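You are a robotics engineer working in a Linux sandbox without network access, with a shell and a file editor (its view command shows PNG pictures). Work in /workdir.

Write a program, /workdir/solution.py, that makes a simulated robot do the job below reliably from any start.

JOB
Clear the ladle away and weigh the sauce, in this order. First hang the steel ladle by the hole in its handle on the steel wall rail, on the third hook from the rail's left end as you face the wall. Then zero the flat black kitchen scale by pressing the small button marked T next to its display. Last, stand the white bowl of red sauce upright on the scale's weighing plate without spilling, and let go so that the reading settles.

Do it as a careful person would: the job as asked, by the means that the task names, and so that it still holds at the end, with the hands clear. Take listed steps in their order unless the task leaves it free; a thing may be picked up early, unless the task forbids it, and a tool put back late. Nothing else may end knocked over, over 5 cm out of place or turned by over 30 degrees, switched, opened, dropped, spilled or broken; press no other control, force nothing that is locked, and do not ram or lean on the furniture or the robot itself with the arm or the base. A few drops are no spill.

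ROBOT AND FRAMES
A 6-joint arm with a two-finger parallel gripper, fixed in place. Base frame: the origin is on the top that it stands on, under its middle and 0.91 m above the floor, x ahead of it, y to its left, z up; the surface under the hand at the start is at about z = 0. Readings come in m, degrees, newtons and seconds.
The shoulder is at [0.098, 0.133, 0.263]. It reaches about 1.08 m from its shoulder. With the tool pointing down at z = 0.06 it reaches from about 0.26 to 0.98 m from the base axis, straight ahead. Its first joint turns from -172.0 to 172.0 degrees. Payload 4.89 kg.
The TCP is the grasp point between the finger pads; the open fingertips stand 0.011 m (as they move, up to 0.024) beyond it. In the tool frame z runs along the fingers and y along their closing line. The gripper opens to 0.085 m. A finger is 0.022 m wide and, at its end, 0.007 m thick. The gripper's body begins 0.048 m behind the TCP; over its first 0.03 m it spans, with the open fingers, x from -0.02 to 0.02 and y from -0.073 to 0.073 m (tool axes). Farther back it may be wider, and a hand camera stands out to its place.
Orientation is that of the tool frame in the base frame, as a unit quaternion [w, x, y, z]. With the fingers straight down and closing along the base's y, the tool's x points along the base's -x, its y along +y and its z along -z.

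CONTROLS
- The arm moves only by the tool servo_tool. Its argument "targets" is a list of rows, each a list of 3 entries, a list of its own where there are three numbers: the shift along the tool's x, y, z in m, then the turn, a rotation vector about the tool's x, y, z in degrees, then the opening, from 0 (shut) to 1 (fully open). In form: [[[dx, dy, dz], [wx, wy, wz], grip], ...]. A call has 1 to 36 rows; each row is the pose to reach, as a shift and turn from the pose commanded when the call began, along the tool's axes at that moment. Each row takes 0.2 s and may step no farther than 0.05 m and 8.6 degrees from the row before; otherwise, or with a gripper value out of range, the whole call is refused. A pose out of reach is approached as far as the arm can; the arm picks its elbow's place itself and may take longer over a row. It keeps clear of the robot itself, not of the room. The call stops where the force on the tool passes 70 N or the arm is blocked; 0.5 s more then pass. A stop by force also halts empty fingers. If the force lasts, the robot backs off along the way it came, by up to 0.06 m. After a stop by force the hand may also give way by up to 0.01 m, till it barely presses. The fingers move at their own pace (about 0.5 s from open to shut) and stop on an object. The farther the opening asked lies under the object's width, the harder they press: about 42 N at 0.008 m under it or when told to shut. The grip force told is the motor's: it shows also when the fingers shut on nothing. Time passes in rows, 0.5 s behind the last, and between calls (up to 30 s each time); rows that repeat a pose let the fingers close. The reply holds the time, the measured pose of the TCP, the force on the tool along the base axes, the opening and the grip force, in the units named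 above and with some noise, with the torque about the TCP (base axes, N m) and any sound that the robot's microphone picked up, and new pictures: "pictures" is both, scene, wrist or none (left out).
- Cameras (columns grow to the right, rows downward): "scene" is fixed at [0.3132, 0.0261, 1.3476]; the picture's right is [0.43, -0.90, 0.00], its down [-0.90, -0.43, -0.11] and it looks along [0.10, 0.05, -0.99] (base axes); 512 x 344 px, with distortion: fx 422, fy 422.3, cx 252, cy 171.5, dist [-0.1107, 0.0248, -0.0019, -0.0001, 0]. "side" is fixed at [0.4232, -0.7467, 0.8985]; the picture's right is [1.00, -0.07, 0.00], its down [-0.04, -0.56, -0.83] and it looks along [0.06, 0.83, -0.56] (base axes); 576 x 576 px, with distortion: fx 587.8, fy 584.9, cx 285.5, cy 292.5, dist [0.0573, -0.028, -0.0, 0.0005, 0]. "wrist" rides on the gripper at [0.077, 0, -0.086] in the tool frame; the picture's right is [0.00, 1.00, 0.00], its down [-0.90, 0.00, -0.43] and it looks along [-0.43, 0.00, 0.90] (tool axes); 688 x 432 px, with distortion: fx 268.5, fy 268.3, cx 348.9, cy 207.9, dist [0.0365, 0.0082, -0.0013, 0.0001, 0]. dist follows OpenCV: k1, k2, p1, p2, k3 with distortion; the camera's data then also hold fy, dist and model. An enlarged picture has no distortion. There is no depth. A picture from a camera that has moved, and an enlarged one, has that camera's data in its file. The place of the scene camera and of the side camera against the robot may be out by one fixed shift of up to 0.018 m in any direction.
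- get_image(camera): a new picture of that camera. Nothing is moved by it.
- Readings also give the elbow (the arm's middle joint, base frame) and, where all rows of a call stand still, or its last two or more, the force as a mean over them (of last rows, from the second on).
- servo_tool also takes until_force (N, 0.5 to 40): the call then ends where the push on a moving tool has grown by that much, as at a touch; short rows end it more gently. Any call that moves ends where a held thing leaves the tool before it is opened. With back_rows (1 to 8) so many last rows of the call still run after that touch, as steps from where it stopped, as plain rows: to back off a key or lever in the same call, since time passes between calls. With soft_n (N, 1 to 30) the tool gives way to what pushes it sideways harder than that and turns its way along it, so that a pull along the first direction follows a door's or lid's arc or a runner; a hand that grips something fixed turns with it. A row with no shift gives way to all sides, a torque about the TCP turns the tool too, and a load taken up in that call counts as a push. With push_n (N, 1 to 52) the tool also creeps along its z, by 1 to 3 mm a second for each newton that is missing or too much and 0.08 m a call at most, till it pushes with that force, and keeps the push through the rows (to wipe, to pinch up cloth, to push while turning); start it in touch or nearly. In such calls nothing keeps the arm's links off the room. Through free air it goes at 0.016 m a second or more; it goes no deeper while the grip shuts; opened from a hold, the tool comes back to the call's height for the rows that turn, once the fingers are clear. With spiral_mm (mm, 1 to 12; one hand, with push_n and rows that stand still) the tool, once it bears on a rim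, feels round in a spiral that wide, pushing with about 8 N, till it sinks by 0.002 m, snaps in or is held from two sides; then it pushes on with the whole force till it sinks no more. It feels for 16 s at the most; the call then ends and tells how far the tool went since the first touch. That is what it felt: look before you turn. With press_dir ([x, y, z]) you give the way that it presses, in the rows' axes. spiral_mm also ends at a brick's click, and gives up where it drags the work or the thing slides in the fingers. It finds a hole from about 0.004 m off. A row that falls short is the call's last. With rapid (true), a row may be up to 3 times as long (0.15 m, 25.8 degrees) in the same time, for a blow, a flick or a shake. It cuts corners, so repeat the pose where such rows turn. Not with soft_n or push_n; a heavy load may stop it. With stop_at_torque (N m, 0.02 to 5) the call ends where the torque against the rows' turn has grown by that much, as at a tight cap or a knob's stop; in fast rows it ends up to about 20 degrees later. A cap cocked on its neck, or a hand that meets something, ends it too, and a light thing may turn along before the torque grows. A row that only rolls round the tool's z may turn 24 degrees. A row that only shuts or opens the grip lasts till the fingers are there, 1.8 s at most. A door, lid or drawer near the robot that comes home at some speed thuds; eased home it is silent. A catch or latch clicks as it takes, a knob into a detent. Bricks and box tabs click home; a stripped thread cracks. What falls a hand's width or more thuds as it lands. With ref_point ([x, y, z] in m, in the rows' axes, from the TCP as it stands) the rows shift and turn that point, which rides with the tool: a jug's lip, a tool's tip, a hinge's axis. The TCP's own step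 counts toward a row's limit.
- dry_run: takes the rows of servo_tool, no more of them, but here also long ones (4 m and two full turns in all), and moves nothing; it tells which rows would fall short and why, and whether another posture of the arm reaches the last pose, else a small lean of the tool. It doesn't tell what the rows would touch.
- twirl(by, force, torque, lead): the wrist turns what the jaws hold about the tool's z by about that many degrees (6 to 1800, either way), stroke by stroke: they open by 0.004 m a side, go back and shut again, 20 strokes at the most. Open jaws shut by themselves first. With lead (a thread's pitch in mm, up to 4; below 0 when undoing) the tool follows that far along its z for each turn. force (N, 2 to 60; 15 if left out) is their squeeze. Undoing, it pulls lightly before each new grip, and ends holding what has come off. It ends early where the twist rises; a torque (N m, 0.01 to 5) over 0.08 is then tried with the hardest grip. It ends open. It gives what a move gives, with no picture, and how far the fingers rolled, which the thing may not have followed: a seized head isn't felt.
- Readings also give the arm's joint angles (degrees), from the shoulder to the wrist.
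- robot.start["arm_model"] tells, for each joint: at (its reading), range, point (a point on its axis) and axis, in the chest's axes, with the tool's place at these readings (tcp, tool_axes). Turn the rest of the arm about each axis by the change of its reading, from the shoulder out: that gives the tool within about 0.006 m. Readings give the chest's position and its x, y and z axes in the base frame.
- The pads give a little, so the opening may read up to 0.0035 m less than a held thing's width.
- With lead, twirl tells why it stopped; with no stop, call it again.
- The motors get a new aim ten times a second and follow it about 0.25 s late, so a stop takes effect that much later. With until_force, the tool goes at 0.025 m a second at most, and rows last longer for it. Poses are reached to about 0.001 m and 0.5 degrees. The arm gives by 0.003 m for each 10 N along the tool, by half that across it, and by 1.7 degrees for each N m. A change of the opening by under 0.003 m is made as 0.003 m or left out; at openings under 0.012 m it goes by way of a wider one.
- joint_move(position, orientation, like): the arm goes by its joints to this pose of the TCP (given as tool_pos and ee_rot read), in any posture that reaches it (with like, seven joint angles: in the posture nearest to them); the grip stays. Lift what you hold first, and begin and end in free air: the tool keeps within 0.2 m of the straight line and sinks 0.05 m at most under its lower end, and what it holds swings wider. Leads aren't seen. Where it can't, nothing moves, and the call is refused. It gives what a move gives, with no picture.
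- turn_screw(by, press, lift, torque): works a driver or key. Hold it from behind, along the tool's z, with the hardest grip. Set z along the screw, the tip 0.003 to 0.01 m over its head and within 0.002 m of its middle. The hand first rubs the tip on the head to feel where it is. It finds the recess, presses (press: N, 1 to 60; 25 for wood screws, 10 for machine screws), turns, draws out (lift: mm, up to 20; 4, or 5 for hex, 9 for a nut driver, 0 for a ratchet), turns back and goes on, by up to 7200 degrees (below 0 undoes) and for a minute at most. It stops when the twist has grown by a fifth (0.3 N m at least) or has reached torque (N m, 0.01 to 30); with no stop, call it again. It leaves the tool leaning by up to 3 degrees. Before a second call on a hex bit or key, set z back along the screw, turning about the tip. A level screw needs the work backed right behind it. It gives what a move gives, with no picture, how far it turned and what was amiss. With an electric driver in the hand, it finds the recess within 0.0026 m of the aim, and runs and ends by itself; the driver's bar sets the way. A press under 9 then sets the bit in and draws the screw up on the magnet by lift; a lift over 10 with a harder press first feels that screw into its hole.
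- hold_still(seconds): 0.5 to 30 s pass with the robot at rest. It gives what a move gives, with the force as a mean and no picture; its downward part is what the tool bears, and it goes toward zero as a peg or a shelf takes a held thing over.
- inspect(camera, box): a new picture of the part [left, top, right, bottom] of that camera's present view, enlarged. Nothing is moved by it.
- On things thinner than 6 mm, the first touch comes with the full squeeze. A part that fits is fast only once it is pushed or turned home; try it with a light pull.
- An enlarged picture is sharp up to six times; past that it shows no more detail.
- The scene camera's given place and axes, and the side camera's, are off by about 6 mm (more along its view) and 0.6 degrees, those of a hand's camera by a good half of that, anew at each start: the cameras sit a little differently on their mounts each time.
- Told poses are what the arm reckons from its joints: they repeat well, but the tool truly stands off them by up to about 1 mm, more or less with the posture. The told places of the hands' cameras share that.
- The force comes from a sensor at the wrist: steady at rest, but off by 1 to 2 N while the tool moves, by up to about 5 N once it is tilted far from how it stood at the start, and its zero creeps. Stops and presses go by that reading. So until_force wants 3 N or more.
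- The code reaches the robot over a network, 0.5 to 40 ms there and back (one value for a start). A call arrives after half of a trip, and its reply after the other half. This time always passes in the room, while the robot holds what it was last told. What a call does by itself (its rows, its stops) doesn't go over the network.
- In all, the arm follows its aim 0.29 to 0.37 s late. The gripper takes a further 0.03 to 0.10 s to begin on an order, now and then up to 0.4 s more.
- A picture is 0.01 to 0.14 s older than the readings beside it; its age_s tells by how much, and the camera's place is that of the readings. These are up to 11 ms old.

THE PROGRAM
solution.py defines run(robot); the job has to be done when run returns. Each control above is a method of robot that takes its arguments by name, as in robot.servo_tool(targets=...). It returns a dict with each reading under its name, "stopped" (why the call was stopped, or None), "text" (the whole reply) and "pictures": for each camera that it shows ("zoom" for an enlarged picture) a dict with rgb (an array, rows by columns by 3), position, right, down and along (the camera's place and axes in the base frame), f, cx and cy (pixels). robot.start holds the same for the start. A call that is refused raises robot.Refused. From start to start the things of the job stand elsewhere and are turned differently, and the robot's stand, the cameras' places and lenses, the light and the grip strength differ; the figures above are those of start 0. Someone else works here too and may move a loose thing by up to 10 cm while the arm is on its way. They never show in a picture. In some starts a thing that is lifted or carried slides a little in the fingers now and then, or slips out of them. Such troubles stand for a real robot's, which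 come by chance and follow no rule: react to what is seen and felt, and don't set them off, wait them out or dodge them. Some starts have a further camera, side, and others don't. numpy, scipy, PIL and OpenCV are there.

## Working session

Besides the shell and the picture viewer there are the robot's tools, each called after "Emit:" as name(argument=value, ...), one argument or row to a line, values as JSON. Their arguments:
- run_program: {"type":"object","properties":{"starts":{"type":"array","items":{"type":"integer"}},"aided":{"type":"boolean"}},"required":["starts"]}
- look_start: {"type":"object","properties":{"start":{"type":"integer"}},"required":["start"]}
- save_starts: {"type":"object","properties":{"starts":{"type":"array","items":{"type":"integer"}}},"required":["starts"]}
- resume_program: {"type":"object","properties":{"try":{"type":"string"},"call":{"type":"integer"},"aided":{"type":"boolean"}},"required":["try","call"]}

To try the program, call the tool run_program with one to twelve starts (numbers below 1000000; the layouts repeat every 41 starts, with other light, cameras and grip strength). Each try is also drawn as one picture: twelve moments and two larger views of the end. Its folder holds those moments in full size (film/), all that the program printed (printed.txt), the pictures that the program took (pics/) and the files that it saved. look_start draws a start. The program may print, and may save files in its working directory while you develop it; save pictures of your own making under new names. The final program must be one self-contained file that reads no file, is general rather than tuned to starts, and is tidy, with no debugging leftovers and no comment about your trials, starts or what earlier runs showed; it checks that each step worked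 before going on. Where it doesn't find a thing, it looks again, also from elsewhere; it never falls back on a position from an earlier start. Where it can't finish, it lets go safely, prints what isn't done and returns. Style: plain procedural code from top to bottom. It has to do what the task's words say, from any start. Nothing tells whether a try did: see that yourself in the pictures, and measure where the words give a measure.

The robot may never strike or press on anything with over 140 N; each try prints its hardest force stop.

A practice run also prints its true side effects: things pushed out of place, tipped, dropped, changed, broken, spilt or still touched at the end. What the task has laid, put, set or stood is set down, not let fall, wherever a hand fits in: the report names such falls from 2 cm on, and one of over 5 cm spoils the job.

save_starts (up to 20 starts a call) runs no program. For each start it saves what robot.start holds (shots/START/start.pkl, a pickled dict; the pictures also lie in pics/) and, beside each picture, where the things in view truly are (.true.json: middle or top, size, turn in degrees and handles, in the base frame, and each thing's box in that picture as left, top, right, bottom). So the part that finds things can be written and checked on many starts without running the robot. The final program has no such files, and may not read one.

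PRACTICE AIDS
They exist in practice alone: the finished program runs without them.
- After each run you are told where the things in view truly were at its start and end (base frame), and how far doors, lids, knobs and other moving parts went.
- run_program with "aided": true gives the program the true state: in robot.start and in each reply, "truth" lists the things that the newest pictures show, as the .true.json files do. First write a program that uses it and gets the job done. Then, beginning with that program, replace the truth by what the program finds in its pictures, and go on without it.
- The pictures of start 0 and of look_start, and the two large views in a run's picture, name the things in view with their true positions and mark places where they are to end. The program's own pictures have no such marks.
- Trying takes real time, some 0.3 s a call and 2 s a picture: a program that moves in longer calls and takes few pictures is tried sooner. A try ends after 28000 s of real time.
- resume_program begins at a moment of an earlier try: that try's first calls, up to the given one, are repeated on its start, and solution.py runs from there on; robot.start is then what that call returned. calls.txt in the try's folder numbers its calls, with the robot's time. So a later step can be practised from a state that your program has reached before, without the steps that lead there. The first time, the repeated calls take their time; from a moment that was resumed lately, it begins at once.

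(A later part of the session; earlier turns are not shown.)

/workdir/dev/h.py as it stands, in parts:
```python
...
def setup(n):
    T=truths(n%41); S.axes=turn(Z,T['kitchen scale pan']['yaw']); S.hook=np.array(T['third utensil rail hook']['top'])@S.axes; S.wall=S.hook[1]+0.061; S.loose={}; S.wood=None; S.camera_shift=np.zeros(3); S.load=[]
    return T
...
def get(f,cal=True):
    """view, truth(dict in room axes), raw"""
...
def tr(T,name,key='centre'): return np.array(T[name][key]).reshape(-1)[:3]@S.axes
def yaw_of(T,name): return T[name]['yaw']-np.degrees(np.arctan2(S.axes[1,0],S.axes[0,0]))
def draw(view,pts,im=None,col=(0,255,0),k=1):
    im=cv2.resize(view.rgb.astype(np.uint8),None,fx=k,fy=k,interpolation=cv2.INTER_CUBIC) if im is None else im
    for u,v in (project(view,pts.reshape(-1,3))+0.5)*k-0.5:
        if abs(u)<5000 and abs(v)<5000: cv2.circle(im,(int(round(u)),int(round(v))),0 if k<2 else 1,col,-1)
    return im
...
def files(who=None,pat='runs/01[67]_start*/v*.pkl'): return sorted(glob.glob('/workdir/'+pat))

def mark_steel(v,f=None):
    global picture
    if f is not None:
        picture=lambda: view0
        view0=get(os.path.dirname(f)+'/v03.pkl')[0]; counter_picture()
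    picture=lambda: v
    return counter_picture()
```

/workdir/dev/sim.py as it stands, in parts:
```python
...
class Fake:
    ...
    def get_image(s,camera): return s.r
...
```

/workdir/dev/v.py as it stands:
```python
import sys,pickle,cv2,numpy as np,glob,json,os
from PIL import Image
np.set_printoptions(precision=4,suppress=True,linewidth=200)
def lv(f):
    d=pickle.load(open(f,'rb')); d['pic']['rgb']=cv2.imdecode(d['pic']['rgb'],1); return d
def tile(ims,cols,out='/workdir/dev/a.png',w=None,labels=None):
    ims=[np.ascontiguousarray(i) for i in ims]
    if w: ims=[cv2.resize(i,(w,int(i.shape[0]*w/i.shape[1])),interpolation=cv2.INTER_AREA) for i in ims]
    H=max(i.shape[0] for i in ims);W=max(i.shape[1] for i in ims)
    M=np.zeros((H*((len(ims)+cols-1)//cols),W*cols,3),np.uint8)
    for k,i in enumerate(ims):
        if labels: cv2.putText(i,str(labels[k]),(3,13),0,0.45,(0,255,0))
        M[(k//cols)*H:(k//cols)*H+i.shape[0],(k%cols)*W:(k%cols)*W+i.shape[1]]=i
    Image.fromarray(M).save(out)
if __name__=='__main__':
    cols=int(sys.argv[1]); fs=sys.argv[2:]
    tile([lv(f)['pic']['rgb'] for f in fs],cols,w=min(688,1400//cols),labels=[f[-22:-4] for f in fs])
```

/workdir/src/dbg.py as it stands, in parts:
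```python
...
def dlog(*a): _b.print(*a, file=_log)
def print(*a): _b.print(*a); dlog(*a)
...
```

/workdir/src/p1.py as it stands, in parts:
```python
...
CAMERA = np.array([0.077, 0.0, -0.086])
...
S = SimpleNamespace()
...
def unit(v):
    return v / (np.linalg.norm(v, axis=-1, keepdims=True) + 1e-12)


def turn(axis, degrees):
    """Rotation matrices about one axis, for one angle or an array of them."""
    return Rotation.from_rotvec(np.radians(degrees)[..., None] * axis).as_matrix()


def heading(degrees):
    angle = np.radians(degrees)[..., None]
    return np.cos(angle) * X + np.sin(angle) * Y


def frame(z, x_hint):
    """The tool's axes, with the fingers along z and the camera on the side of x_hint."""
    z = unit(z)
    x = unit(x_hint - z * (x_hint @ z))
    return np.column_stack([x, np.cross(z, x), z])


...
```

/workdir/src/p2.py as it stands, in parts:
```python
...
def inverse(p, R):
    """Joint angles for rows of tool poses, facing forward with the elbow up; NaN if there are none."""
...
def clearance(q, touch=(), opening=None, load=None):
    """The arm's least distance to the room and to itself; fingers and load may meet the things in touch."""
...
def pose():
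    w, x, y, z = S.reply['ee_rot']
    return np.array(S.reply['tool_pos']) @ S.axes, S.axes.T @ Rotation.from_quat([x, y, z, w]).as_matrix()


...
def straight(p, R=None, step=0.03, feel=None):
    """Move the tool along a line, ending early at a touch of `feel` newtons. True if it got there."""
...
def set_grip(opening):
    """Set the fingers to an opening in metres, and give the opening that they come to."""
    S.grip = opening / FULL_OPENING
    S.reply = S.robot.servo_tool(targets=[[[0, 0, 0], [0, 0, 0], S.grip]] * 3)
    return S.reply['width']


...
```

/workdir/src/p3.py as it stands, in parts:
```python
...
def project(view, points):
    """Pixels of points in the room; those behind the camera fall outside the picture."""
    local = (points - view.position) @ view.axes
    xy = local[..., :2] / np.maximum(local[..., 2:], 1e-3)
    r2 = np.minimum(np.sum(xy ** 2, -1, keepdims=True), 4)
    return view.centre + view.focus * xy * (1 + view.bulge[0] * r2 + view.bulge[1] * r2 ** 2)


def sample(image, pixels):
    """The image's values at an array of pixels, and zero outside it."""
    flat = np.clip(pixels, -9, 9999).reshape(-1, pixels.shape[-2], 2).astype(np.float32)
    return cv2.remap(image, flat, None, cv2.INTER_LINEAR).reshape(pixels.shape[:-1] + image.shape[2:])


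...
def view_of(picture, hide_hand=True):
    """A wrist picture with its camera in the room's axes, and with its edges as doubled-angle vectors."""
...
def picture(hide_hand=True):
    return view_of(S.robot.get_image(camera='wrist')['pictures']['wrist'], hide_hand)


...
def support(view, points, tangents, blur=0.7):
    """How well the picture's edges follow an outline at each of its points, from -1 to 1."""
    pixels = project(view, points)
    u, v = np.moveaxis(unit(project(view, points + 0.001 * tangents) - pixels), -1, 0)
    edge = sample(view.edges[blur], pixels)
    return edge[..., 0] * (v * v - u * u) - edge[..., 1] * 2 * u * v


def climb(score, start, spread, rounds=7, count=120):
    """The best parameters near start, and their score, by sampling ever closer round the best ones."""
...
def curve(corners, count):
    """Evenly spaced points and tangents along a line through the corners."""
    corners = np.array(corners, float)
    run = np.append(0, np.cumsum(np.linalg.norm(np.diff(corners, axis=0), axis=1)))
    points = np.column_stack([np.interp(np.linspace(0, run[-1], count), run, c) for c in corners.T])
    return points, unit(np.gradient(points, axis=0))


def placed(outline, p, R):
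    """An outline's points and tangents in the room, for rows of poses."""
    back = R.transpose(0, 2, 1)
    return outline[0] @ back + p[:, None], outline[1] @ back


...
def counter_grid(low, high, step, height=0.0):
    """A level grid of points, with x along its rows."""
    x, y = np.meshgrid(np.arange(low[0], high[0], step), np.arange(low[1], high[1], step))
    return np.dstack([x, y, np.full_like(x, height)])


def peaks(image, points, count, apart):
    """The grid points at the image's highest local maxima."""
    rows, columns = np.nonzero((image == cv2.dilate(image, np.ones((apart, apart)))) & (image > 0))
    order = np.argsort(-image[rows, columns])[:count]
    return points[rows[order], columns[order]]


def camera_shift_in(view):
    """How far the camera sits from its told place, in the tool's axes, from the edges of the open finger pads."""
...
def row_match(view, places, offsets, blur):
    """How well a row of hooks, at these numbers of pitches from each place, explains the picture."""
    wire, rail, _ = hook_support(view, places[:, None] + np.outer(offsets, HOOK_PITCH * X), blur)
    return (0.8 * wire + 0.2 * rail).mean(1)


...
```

View /workdir/dev/a.png

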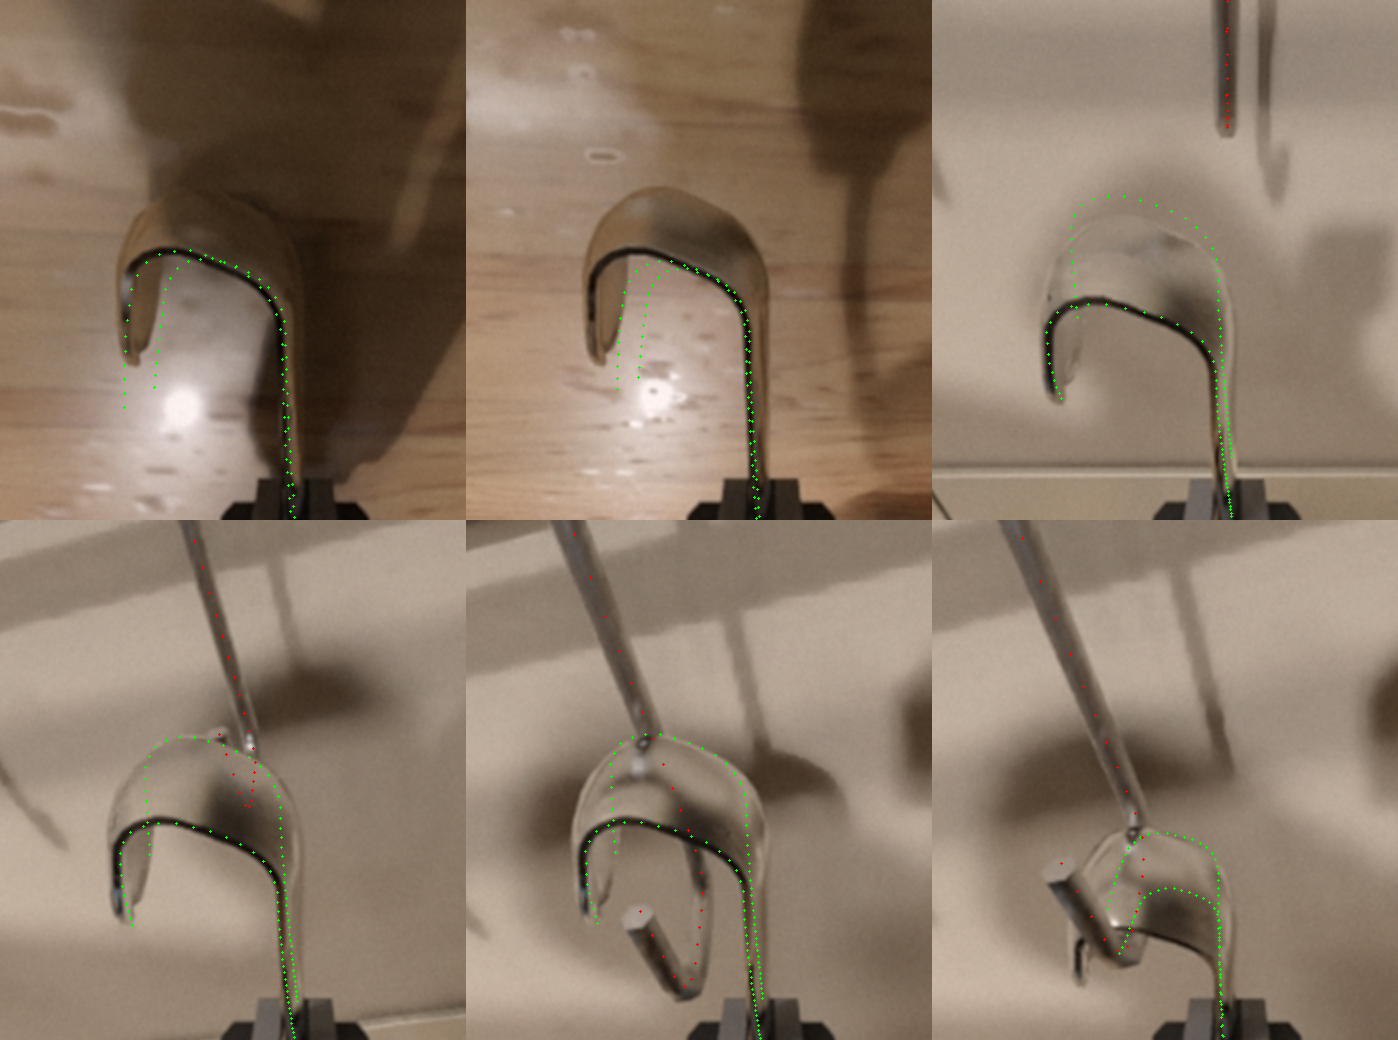

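```bash
cd /workdir && tail -4 runs/009_start9/calls.txt | cut -c1-200; cat > src/e10.py <<'E'

def run(robot):
    S.robot, S.reply, S.grip, S.load, S.loose = robot, robot.start, 0.45, [], {}
    S.random = np.random.default_rng(0); S.wood=None; S.camera_shift=np.zeros(3)
    S.axes = np.eye(3)
    T = {t['name']: t for t in robot.get_image(camera='wrist')['truth']}
    S.axes = turn(Z, T['third utensil rail hook']['yaw']); H = np.array(T['third utensil rail hook']['top']) @ S.axes
    S.hook=H; S.wall = H[1] + 0.061
    straight(H+[0,-0.2,-0.05]); set_grip(0.085); picture()
    for c in ((0,-0.15,0.0),(-0.06,-0.15,0.0),(0.04,-0.15,-0.01),(0,-0.15,-0.04),(-0.03,-0.16,0.03)):
        cam=H+c; R=frame(H-cam, Z)@turn(Y,5.0); p=cam-R@CAMERA
        dlog(clearance(inverse(p,R),opening=0.085)); straight(p,R)
        v=picture(); u,w=project(v,H-0.02*Z)
        robot.inspect(camera='wrist',box=[int(u-70),max(0,int(w-70)),int(u+70),max(0,int(w-70))+140])
    straight(H+[0,-0.2,-0.08],frame(Y,Z)); picture()
E
cat src/p1.py src/p2.py src/p3.py src/p4.py src/e10.py src/dbg.py > solution.py
```

```text
86 76.5 s get_image
87 76.6 s get_image
88 76.8 s get_image
89 76.9 s inspect
```

Emit:
resume_program(
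  try="009_start9",
  call=89,
  aided=true,
)

```text
start 9: the program ran to its end; ended at 92 s after 21 calls; force stops 0; side effects: none; picture: runs/018_start9/film.png
truly, at the start (base frame, m): sauce ladle middle [0.426, 0.146, 0.03], turned -139.0 degrees; third utensil rail hook top [0.4, 0.289, 0.515], turned 0.0 degrees; kitchen scale tare button middle [0.868, -0.186, 0.019], slid to -0.0 (shut 0.0, open 0.002); small bowl middle [0.571, -0.067, 0.034], turned 166.0 degrees; kitchen scale pan top [0.813, -0.082, 0.018], turned 0.0 degrees; left wall cupboard door middle [0.65, 0.027, 0.969], turned to 0.0 degrees (shut 0.0, open 108.0)
truly, at the end (base frame, m): sauce ladle middle [0.409, 0.293, 0.42], turned 147.0 degrees; third utensil rail hook top [0.4, 0.289, 0.515], turned 0.0 degrees; kitchen scale tare button middle [0.868, -0.186, 0.019], slid to -0.0 (shut 0.0, open 0.002); small bowl middle [0.569, -0.102, 0.034], turned -168.0 degrees; kitchen scale pan top [0.813, -0.082, 0.018], turned 0.0 degrees; blender lid middle [0.8, 0.208, 0.362], turned 0.0 degrees; spray bottle trigger middle [0.056, 0.238, 0.225], turned to -0.0 degrees (shut 0.0, open 20.0)
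truly, parts that move: kitchen scale tare button slides from 0 (shut) to 2 (open) mm: -0 at the start, -0 to -0 on the way, -0 at the end; left wall cupboard door turns from 0 (shut) to 108 (open) degrees: 0 at the start, 0 to 0 on the way, 0 at the end; spray bottle trigger turns from 0 (shut) to 20 (open) degrees: -0 at the start, -0 to -0 on the way, -0 at the end
```

```bash
cd /workdir/dev && python - <<'E'
from h import *
fs=sorted(glob.glob('/workdir/runs/018_start9/v*.pkl'))
v,T,d=get(fs[1],False); sh,sc=camera_shift_in(view_of(d['pic'],False)); print(sh,sc)
ims=[lv(f)['pic']['rgb'] for f in fs[3:12:2]]+[lv(fs[-1])['pic']['rgb'][:,130:560]]
tile(ims,3,w=466)
E
```

```text
[-0.0055  0.0017  0.0107] 0.609085262417002
```

View /workdir/dev/a.png

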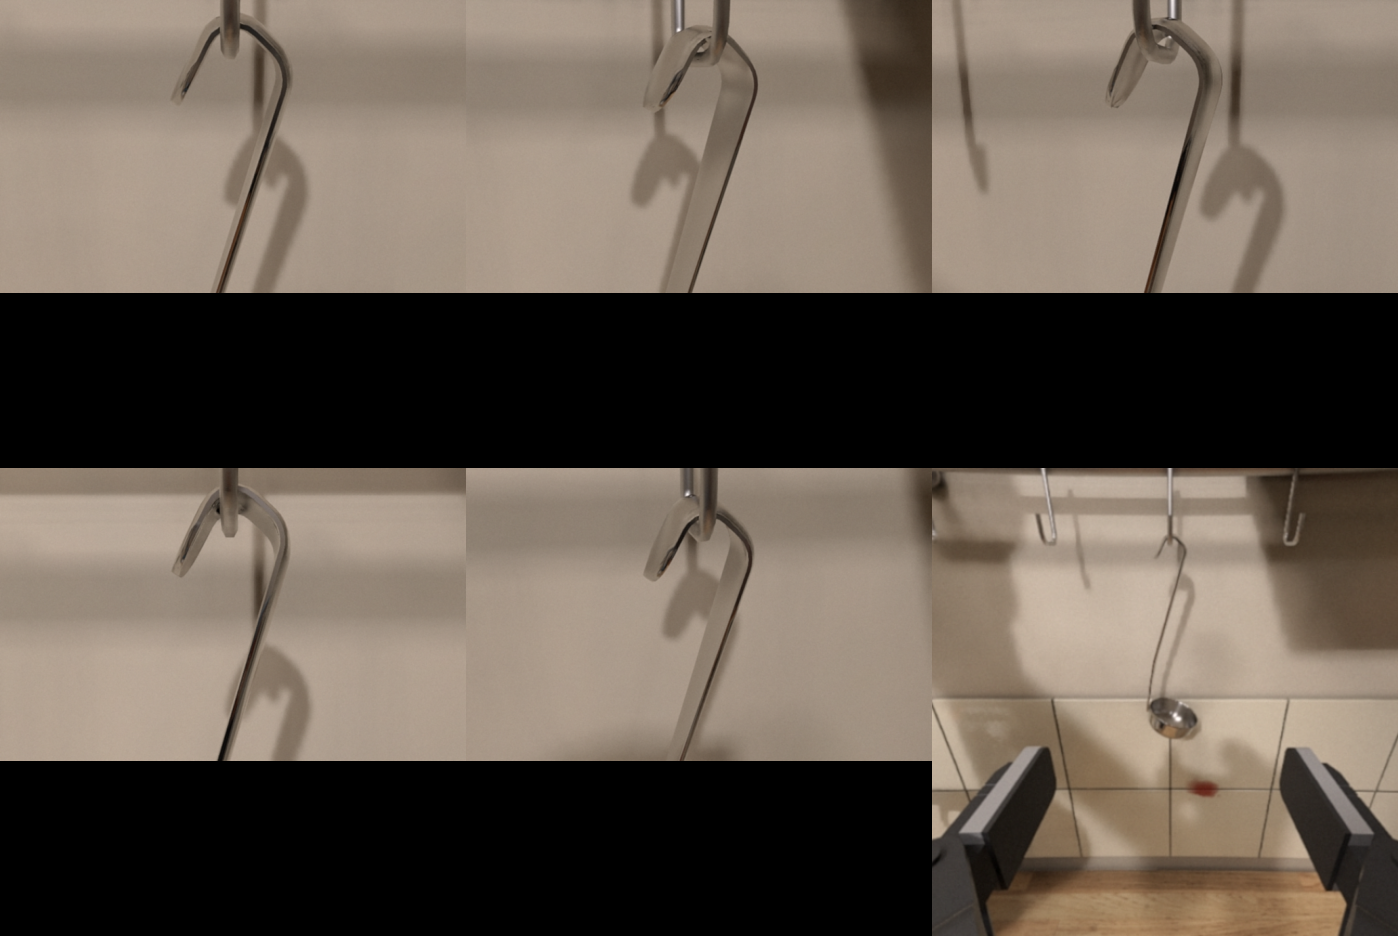

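```bash
cd /workdir/dev && cat > t17.py <<'E'
from h import *
fs=sorted(glob.glob('/workdir/runs/018_start9/v*.pkl'))
V=[]
for f in fs[3:12:2]:
    d=lv(f); setup(9); S.reply=d['r']; S.camera_shift=np.array([-0.0055,0.0017,0.0107]); pic=d['pic']; pic['fy']=pic['f']; pic['dist']=[0,0]; V.append(view_of(pic,False))
H=S.hook
if __name__=='__main__':
  rows=[]
  for y in (-0.009,-0.005):
    x,z=np.meshgrid(np.arange(-0.02,0.02,0.0001),np.arange(0.008,-0.042,-0.0001)); g=H+np.dstack([x,0*x+y,z])
    for k in (0,1,2):
        im=np.uint8(np.clip(sample(V[k].rgb,project(V[k],g))*1.5,0,255))
        for a in range(0,400,50): im[:,a]=im[:,a]*0.6+np.array([0,100,0])
        for a in range(30,500,50): im[a]=im[a]*0.6+np.array([0,100,0])
        rows.append(im)
  tile(rows,3)
E
python t17.py
```

```text
(no output)
```

View /workdir/dev/a.png

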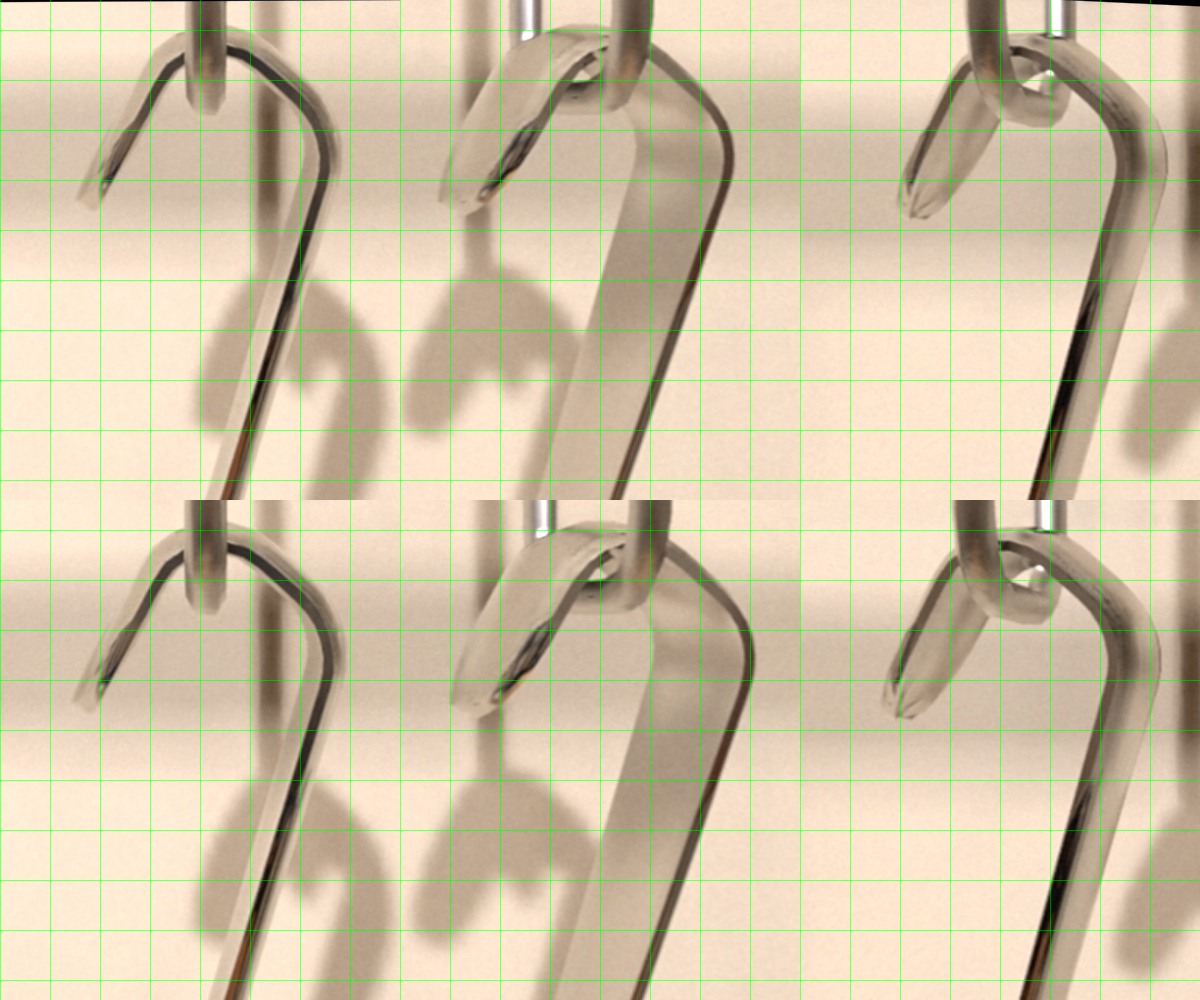

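```bash
cd /workdir && cat > src/p4.py <<'E'


# ---------------------------------------------------------------- the ladle's shape

# The ladle's own axes: x from the handle's curled end to the cup, z up when it lies level,
# and the origin where the handle is held. The handle is a strip: x, z and half its width.
STRIP = np.array([(-44.5, -12.7, 6), (-49.3, -10.7, 8), (-54.3, -8.5, 9), (-57.2, -7, 9), (-58.8, -5.3, 9),
                  (-59.7, -3.2, 9), (-59.5, -0.9, 9), (-58.3, 1.7, 9), (-56.2, 4.6, 9), (-54, 7.1, 9), (-51.8, 8.8, 9),
                  (-49.7, 9.4, 9), (-47.2, 9.4, 9), (-43.6, 8.6, 9), (-25.6, 4.9, 8.7), (0, -0.2, 7.6), (30, -6.2, 6.4),
                  (57, -11, 5.6), (81, -13.3, 5.2), (101, -14.8, 5)]) / 1000
STRIP_HALF_THICKNESS = 0.0015
# The underside of the curl, which bears on the hook.
CURL = np.array([-0.0585, 0, -0.001])
CUP, CUP_AXIS = np.array([0.1105, 0, 0.015]), np.array([0.972, 0, -0.235])
CUP_WALL = np.array([(0, 28.3), (8, 26.8), (16, 24.5), (20, 22), (23, 17.5), (25.5, 10), (26.5, 1)]) / 1000


def strip_line(across, count, part=slice(None)):
    """Points and tangents along the handle, at a share of its half width from the middle."""
    x, z, half = STRIP[part].T
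    return curve(np.column_stack([x, across * half, z]), count)


def strip_outline(eye, count, part=slice(None)):
    """Both sides of the handle's silhouette, for rows of camera places in the ladle's axes."""
    edge, tangents = strip_line(1, count, part)
    middle, wide = edge * (1, 0, 1), edge * Y
    thick = STRIP_HALF_THICKNESS * np.cross(tangents, Y)
    outward = np.cross(tangents, eye[:, None] - middle)
    shares = unit(np.stack([np.sum(outward * wide, -1), np.sum(outward * thick, -1)], -1))
    offset = shares[..., :1] * wide + shares[..., 1:] * thick
    return np.hstack([middle + offset, middle - offset]), np.vstack([tangents, tangents])


def cup_ring(depth, radius, degrees):
    angle = np.radians(degrees)[..., None]
    return CUP + depth * CUP_AXIS + radius * (np.cos(angle) * Y + np.sin(angle) * np.cross(CUP_AXIS, Y))


def cup_outline(eye):
    """The cup's rim and silhouette, for rows of camera places in the ladle's axes."""
    sight = unit(eye - CUP)[:, None]
    degrees = np.arange(0, 360, 22.5)
    rim = cup_ring(0, CUP_WALL[0, 1], degrees), cup_ring(0, 1, degrees + 90) - CUP
    wall, slope = curve(CUP_WALL, 9)
    along, sideways = sight @ CUP_AXIS, sight @ Y + 1j * (sight @ np.cross(CUP_AXIS, Y))
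    grazing = np.arccos(np.clip(slope[:, 1] * along / (slope[:, 0] * np.abs(sideways) + 1e-9), -1, 1))
    degrees = np.degrees(np.angle(sideways) + np.hstack([grazing, -grazing]))
    wall, slope = np.tile(wall, (2, 1)), np.tile(slope, (2, 1))
    normals = cup_ring(-slope[:, 1:], slope[:, :1], degrees) - CUP
    edge = cup_ring(wall[:, :1], wall[:, 1:], degrees), unit(np.cross(normals, sight))
    return [np.hstack([np.broadcast_to(a, (len(eye),) + a.shape), b]) for a, b in zip(rim, edge)]


def lying(places):
    """The ladle's origin and axes on the counter, for rows of x, y, heading and roll."""
    x, y, yaw, roll = np.atleast_2d(places).T
    ends = [np.vstack([strip_line(side, 12, slice(14))[0] for side in (-1, 1)]),
            np.vstack([cup_ring(depth, radius, np.arange(0, 360, 15)) for depth, radius in CUP_WALL[:4]])]
    rolls, pitch = np.arange(-180, 181, 5), np.zeros(73)
    for _ in range(3):
        upward = (turn(Y, pitch) @ turn(X, rolls))[:, 2]
        curl_foot, cup_foot = [(upward @ end.T).min(1) for end in ends]
        pitch += np.degrees((cup_foot - curl_foot) / 0.16)
    height, pitch = [np.interp(roll, rolls, values, period=360) for values in (0.001 - curl_foot, pitch)]
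    return np.column_stack([x, y, height]), turn(Z, yaw) @ turn(Y, pitch) @ turn(X, roll)


def held(grips, side):
    """The ladle's origin and axes in the tool's axes, with the pads on the handle's faces.

    Each row holds the curl's place, the ladle's pivot between the pads and its lean out of their plane.
    The curl lies towards `side` of the tool's y.
    """
    grips = np.atleast_2d(grips)
    R = turn(Y, grips[:, 3]) @ np.column_stack([-X, -side * Z, -side * Y]) @ turn(Y, -grips[:, 4])
    return grips[:, :3] - R @ CURL, R


# ---------------------------------------------------------------- finding the ladle

def outline_match(view, p, R, blur):
    """How well the picture's edges follow the whole ladle, for rows of poses."""
    eye = np.einsum('ni,nij->nj', view.position - p, R)
    return (0.55 * support(view, *placed(strip_outline(eye, 34), p, R), blur).mean(1)
            + 0.45 * support(view, *placed(cup_outline(eye), p, R), blur).mean(1))


def lying_match(view, places, blur):
    """How well a ladle at each of these places on the counter explains the picture."""
    p, R = lying(places)
    inside = np.vstack([strip_line(0, 16)[0], cup_ring(0.01, 0.014, np.arange(0, 360, 45))])
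    inside = placed((inside, inside), p, R)[0]
    yaw, roll = places[:, 2:3], places[:, 3]
    around = np.hstack([inside[:, 2:13:2] + 0.028 * heading(yaw + 90), inside[:, 2:13:2] + 0.028 * heading(yaw - 90),
                        inside[:, 16:].mean(1, keepdims=True) + 0.046 * heading(yaw + np.arange(-120, 121, 48))])
    colour = sample(view.steel, project(view, inside)).mean(1) - sample(view.not_wood, project(view, around)).mean(1)
    return 0.8 * outline_match(view, p, R, blur) + 0.2 * colour + 0.015 * (np.cos(np.radians(roll)) - 1)


def ladle_guesses(view, low, high):
    """Likely places for the ladle: a grey spot between two corners for its cup, with a grey strip leading to it."""
    grid = counter_grid(low, high, 0.004, 0.028)
    spots = cv2.GaussianBlur(sample(view.steel, project(view, grid)), (0, 0), 3)
    yaw, roll = [a.ravel() for a in np.meshgrid(np.arange(0, 360, 3), (0, -55, 55, -115, 115, 180))]
    turned = np.column_stack([0 * yaw, 0 * yaw, yaw, roll]).astype(float)
    turned[:, :2] = -(lying(turned)[1] @ (CUP + 0.008 * CUP_AXIS))[:, :2]
    guesses = []
    for cup in peaks(spots, grid, 16, 7):
        places = turned + [cup[0], cup[1], 0, 0]
        scores = lying_match(view, places, 3).reshape(6, -1)
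        guesses += [(row.max(), choice[row.argmax()]) for row, choice in zip(scores, places.reshape(6, -1, 4))]
    return [place for _, place in sorted(guesses, key=lambda guess: -guess[0])[:10]]


def ladle_in(view, low, high, expected=None):
    """The ladle's x, y, heading and roll that fit the picture best, and how well they fit."""
    def score(blur):
        return lambda places: lying_match(view, places, blur)

    guesses = ladle_guesses(view, low, high)
    for place in guesses[:1] + ([] if expected is None else [expected]):
        guesses += [np.append(place[:3], roll) for roll in (0, -55, 55, -115, 115, 180)]
    rough = sorted([climb(score(3), guess, (0.008, 0.008, 4, 12), 5, 80) for guess in guesses], key=lambda fit: -fit[1])
    fine = [climb(score(0.7), place, (0.003, 0.003, 1.5, 8)) for place, _ in rough[:5]]
    place, match = max(fine, key=lambda fit: fit[1], default=(np.zeros(4), 0))
    return np.append(place[:2], (place[2:] + 180) % 360 - 180), match


def curl_in(view, side):
    """The grip, as `held` takes it, that fits the curl in the picture best, and how well it fits."""
    tool, axes = pose()
    dark = np.clip(cv2.morphologyEx(view.light, cv2.MORPH_BLACKHAT, np.ones((9, 9))) / 0.4, 0, 1) * view.free
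    near, middle = strip_line(side, 40, slice(15)), strip_line(0, 150)

    def score(grips, blur):
        p, R = held(grips, side)
        strip = placed(middle, p, R)[0]
        _, across, depth = strip[np.arange(len(p)), np.abs(strip[..., 0]).argmin(1)].T
        unlikely = (across / 0.012) ** 2 + ((depth - 0.012) / 0.05) ** 2 + ((grips[:, 4] - 11) / 25) ** 2
        p, R = tool + p @ axes.T, axes @ R
        eye = np.einsum('ni,nij->nj', view.position - p, R)
        edge = placed(near, p, R)
        return (0.35 * support(view, *edge, max(blur, 1.5)).mean(1)
                + 0.35 * sample(cv2.GaussianBlur(dark, (0, 0), blur), project(view, edge[0])).mean(1)
                + 0.3 * support(view, *placed(strip_outline(eye, 24, slice(15)), p, R), blur).mean(1) - unlikely)

    grid = np.mgrid[0.025:0.08:0.0015, 0:1, -0.03:0.035:0.004, -25:56:10, 11:12].reshape(5, -1).T
    grid[:, 1] = 0.012 * side
    guesses = grid[np.argsort(-score(grid, 3))[:15:3]]
    return max([climb(lambda grips: score(grips, 0.7), guess, (0.002, 0.001, 0.003, 6, 2), 10) for guess in guesses],
               key=lambda fit: fit[1])


def hook_near(view, guess):
    """The hook's place from close by, fitted together with its neighbours, and how well it fits."""
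    guess, _ = climb(lambda places: row_match(view, places, (-1, 0, 1), 3), guess, [0.003] * 3, 4)
    return climb(lambda places: row_match(view, places, (-1, 0, 1), 1.5), guess, [0.001] * 3, 5)


def hanging_match(view, hook):
    """How well a ladle that hangs from this hook, either way round, explains the picture."""
    def score(swings, blur):
        R = turn(Z, swings[:, 0]) @ turn(X, swings[:, 1]) @ turn(Y, 90 + swings[:, 2])
        return outline_match(view, hook + swings[:, 3:] - R @ CURL, R, blur)

    fits = []
    for facing in (0, 180):
        swing, _ = climb(lambda swings: score(swings, 3), (facing, 0, 5, 0, 0, 0.002), (10, 4, 4, 0.001, 0.001, 0.001))
        fits.append(climb(lambda swings: score(swings, 0.7), swing, (4, 1, 1, 0.001, 0.001, 0.001)))
    return max(fits, key=lambda fit: fit[1])
E
cd dev && cat > t16.py <<'E'
from h import *
ims=[]
for f in ('008_start9/g1','008_start9/g2','008_start9/h1','009_start9/a0','009_start9/a1','009_start9/a2'):
    v,T,d=get(f'/workdir/runs/{f}.pkl'); p,R=pose(); t=time.time()
    g,sc=curl_in(v,-1); hp,hR=held(g,-1); hp,hR=p+hp@R.T,R@hR
    H,hs=hook_near(v,S.hook)
    print(f,np.round(g*[1e3,1e3,1e3,1,1],1),round(sc,2),'det',round(np.linalg.det(hR[0])),'curl',np.round((p+R@g[:3]-S.hook)*1000,1),round(time.time()-t,1),'o2',round(curl_in(v,1)[1],2),hR[0][:,0])
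    im=draw(v,placed(strip_outline(np.einsum('ni,nij->nj',v.position-hp,hR),40,slice(16)),hp,hR)[0],k=2)
    im=draw(v,placed(strip_line(-1,40,slice(15)),hp,hR)[0],im=im,col=(255,0,0),k=2)
    ims.append(im[150:520,400:866])
tile(ims,3)
for f in ('009_start9/a3','009_start9/a4','009_start9/a5','018_start9/v13','018_start9/v02'):
    try: v,T,d=get(f'/workdir/runs/{f}.pkl')
    except Exception as e: print(f,e); continue
    if f[:3]=='018': S.camera_shift=np.array([-0.0055,0.0017,0.0107]); v=view_of(d['pic'])
    print(f,hanging_match(v,S.hook),hanging_match(v,S.hook-0.1*X)[1],hanging_match(v,S.hook+0.1*X)[1])
E
python t16.py
```

```text
008_start9/g1 [ 63.  -14.8  -3.7  15.8  12.9] 0.58 det 1 curl [  83.2 -134.3 -504.1] 0.3 o2 0.24 [ 0.2597 -0.9631  0.0711]
008_start9/g2 [ 63.5 -14.2  -4.8  17.8  12.6] 0.72 det 1 curl [  84.3 -133.4 -453.7] 0.4 o2 0.42 [ 0.2453 -0.9685  0.0423]
008_start9/h1 [ 60.2 -14.5 -11.1  23.2  12.9] 0.64 det 1 curl [-14.6 -49.5  -3.7] 0.4 o2 0.26 [ 0.2185  0.0558 -0.9742]
009_start9/a0 [ 60.  -14.7 -10.   23.3  13. ] 0.61 det 1 curl [  0.2 -46.5  25.2] 0.3 o2 0.24 [ 0.0078  0.0594 -0.9982]
009_start9/a1 [ 60.3 -14.8 -10.7  23.9  12.5] 0.55 det 1 curl [ 0.4 -0.8 25.2] 0.4 o2 0.25 [ 0.0029  0.069  -0.9976]
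009_start9/a2 [ 52.6 -12.4  -8.1  19.7  11.2] 0.23 det 1 curl [ 2.2 -0.4  9.2] 0.4 o2 0.1 [-0.0298 -0.0056 -0.9995]
009_start9/a3 (array([-2.0245,  4.5524,  2.8644,  0.0005, -0.0019,  0.0039]), np.float64(0.3447178466545689)) 0.08019878077093426 0.14819062928529328
009_start9/a4 (array([-0.45  ,  3.4651,  2.1513, -0.001 , -0.001 ,  0.001 ]), np.float64(0.45223145007300936)) 0.14826820214396697 0.18013143208518093
009_start9/a5 (array([-6.2649,  3.1499,  2.9152,  0.0007,  0.0005,  0.0024]), np.float64(0.5463376156485393)) 0.11830278671854245 0.23032542465269856
018_start9/v13 (array([-1.6037,  1.2335,  4.8268,  0.0035,  0.0024,  0.0033]), np.float64(0.5446378116509357)) 0.11279478385825409 0.17525618499241363
018_start9/v02 (array([-3.8852,  1.7917,  4.9876,  0.0035,  0.0029,  0.0021]), np.float64(0.5607945026233057)) 0.1149403038976003 0.21300979469828812
```

View /workdir/dev/a.png

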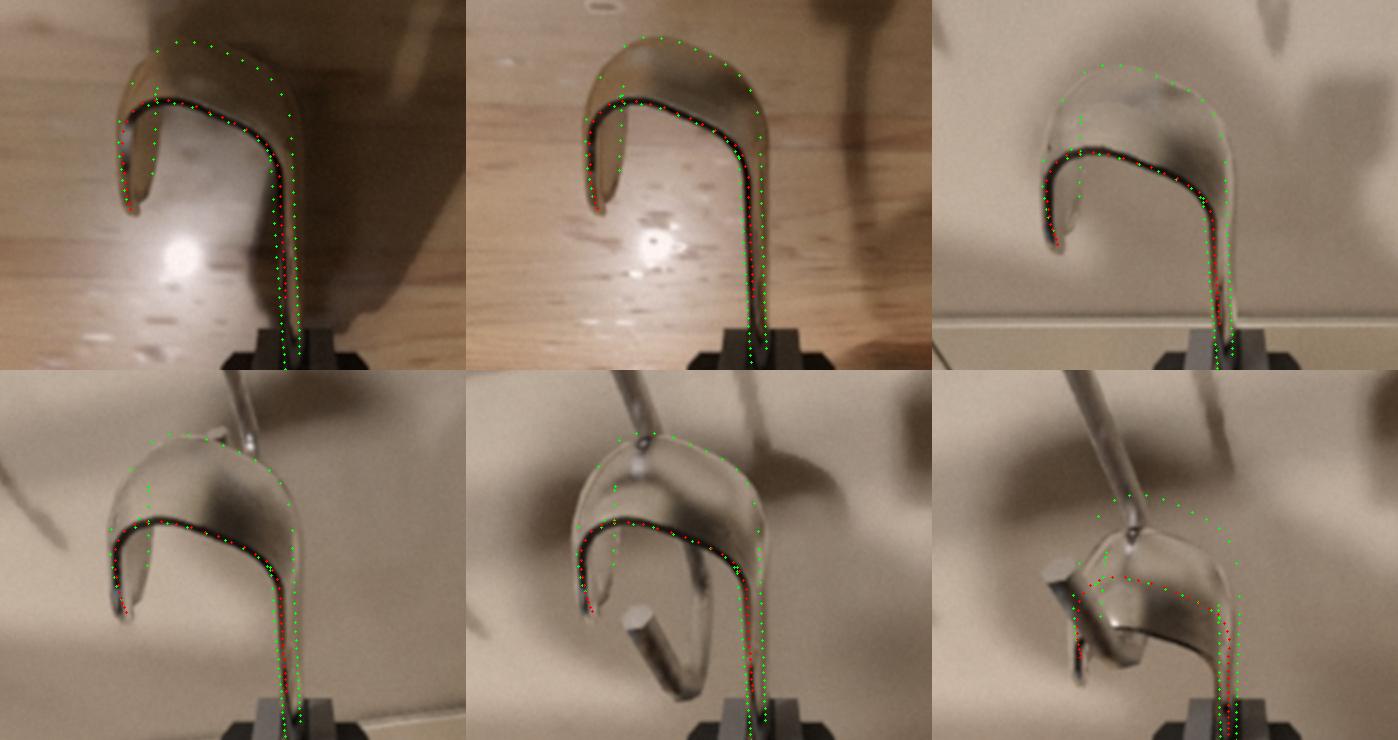

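```bash
cd /workdir && python - <<'E'
s=open('src/p4.py').read()
s=s.replace('''    tool, axes = pose()
    dark =''','''    tool, axes = pose()
    view = without_hook_tip(view)
    dark =''')
s=s.replace('''def curl_in(''','''def without_hook_tip(view):
    """A copy of the view that ignores the hook's tip, which may stand in front of the curl."""
    tip = S.hook + HOOK_WIRE[0][:7]
    width = int(0.006 * view.focus[0] / np.linalg.norm(tip[0] - view.position)) + 4
    keep = cv2.polylines(np.ones_like(view.free), [np.int32(project(view, tip))], False, 0, width)
    edges = {blur: edge * keep[..., None] for blur, edge in view.edges.items()}
    return SimpleNamespace(**{**vars(view), 'free': view.free * keep, 'edges': edges})


def curl_in(''')
open('src/p4.py','w').write(s)
E
cd dev && python t16.py | sed -n 4,6p; cat > t10.py <<'E'
from h import *
def ldraw(v,pl,k=1):
    p,R=lying(pl); eye=np.einsum('ni,nij->nj',v.position-p,R)
    pts=np.vstack([placed(strip_outline(eye,34),p,R)[0][0],placed(cup_outline(eye),p,R)[0][0]])
    return draw(v,pts,k=k),p[0]+R[0]@[0.03,0,0]
if __name__=='__main__':
  k=0
  for f in files(pat='runs/017*/v0[356].pkl')+['/workdir/runs/008_start9/%s.pkl'%a for a in ('r0','g0')]:
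    v,T,d=get(f); G=tr(T,'sauce ladle','handles')
    t=time.time(); mark_steel(v,f if '017' in f else None); pl,sc=ladle_in(v,(0.1,S.wall-0.62),(S.hook[0]+0.45,S.wall)); t=time.time()-t
    e=[*((pl[:2]-G[:2])*1000),(pl[2]-yaw_of(T,'sauce ladle')+180)%360-180,pl[3]]; k+=1
    print(f[-10:-4],np.round(e).astype(int),round(sc,2),end=' | ' if k%3 else '\n')
  print(t)
E
python t10.py
```

```text
009_start9/a0 [ 60.1 -14.7 -10.1  23.3  13.1] 0.61 det 1 curl [  0.2 -46.6  25.2] 0.4 o2 0.24 [ 0.0089  0.0597 -0.9982]
009_start9/a1 [ 60.3 -14.8 -10.7  23.9  12.5] 0.55 det 1 curl [ 0.4 -0.8 25.2] 0.3 o2 0.25 [ 0.0029  0.069  -0.9976]
009_start9/a2 [ 47.6 -13.1  -9.6  27.6  11.7] 0.24 det 1 curl [ 0.5 -3.5  5.2] 0.3 o2 0.1 [-0.0187  0.129  -0.9915]
41/v03 [ 0  5 -1  6] 0.61 | 41/v05 [0 2 0 4] 0.63 | 41/v06 [-1  1  0  0] 0.48
42/v03 [ -1   7   2 153] 0.54 | 42/v05 [-2  2 -1  5] 0.56 | 42/v06 [ -3  -6   8 -53] 0.32
44/v03 [ 2 15 -2  0] 0.65 | 44/v05 [ 1  6 -1  2] 0.55 | 44/v06 [ 0  5 -1  3] 0.63
45/v03 [  4   9   1 149] 0.57 | 45/v05 [ 0 -1 -1  2] 0.64 | 45/v06 [-1 -5 -1  2] 0.58
46/v03 [0 4 0 1] 0.61 | 46/v05 [0 1 0 7] 0.59 | 46/v06 [1 1 0 1] 0.65
47/v03 [ 3 -1 -1 10] 0.59 | 47/v05 [ 2 -2 -1  4] 0.67 | 47/v06 [-3 -4  0  7] 0.62
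49/v03 [-7  3  0  4] 0.62 | 49/v05 [-4  1  0  3] 0.67 | 49/v06 [-4  0  0  2] 0.59
51/v03 [0 0 1 6] 0.53 | 51/v05 [  1   1   2 154] 0.58 | 51/v06 [ 1 -2 -1  2] 0.59
52/v03 [ 0  5 -1  4] 0.59 | 52/v05 [ 1  3  1 -1] 0.54 | 52/v06 [5 2 0 0] 0.62
53/v03 [ -3  -1   3 142] 0.55 | 53/v05 [488  -1 -99 -81] 0.29 | 53/v06 [-1 -3 -1  1] 0.54
54/v03 [  -2    2   -2 -177] 0.52 | 54/v05 [-402  232   63 -135] 0.37 | 54/v06 [ 2 -2 -1 -2] 0.57
55/v03 [-3  4 -1  1] 0.63 | 55/v05 [-1  2  0  2] 0.62 | 55/v06 [-4  3  0  2] 0.65
rt9/r0 [ 38 -69  52 -78] 0.42 | rt9/g0 [  33 -137 -125  -91] 0.34 | 0.5961666107177734
```

```bash
cd /workdir/dev && python - <<'E'
from h import *
from t10 import ldraw
ims=[]
for f in ('017_start42/v06','017_start54/v05','008_start9/r0','008_start9/g0'):
    f=f'/workdir/runs/{f}.pkl'; v,T,d=get(f); mark_steel(v,f if '017' in f else None); pl,sc=ladle_in(v,(0.1,S.wall-0.62),(S.hook[0]+0.45,S.wall))
    if 'r0' in f:
        for r in (-40,-55,-70,-85): print(r,climb(lambda P:lying_match(v,np.insert(P,3,r,1),0.7),pl[:3],(0.004,0.004,3)))
    ims.append(np.hstack([ldraw(v,pl)[0][:,170:520],np.uint8(np.dstack([v.steel,v.not_wood*0.5,v.steel])*255)[:,170:520]]))
tile(ims,2)
E
```

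```text
-40 (array([  0.499 ,   0.1047, -87.7121]), np.float64(0.3584750039057766))
-55 (array([  0.4984,   0.1033, -88.4458]), np.float64(0.3909826993827355))
-70 (array([  0.4941,   0.1019, -86.7722]), np.float64(0.4073491969183852))
-85 (array([  0.4945,   0.102 , -87.3531]), np.float64(0.4078648415134524))
```

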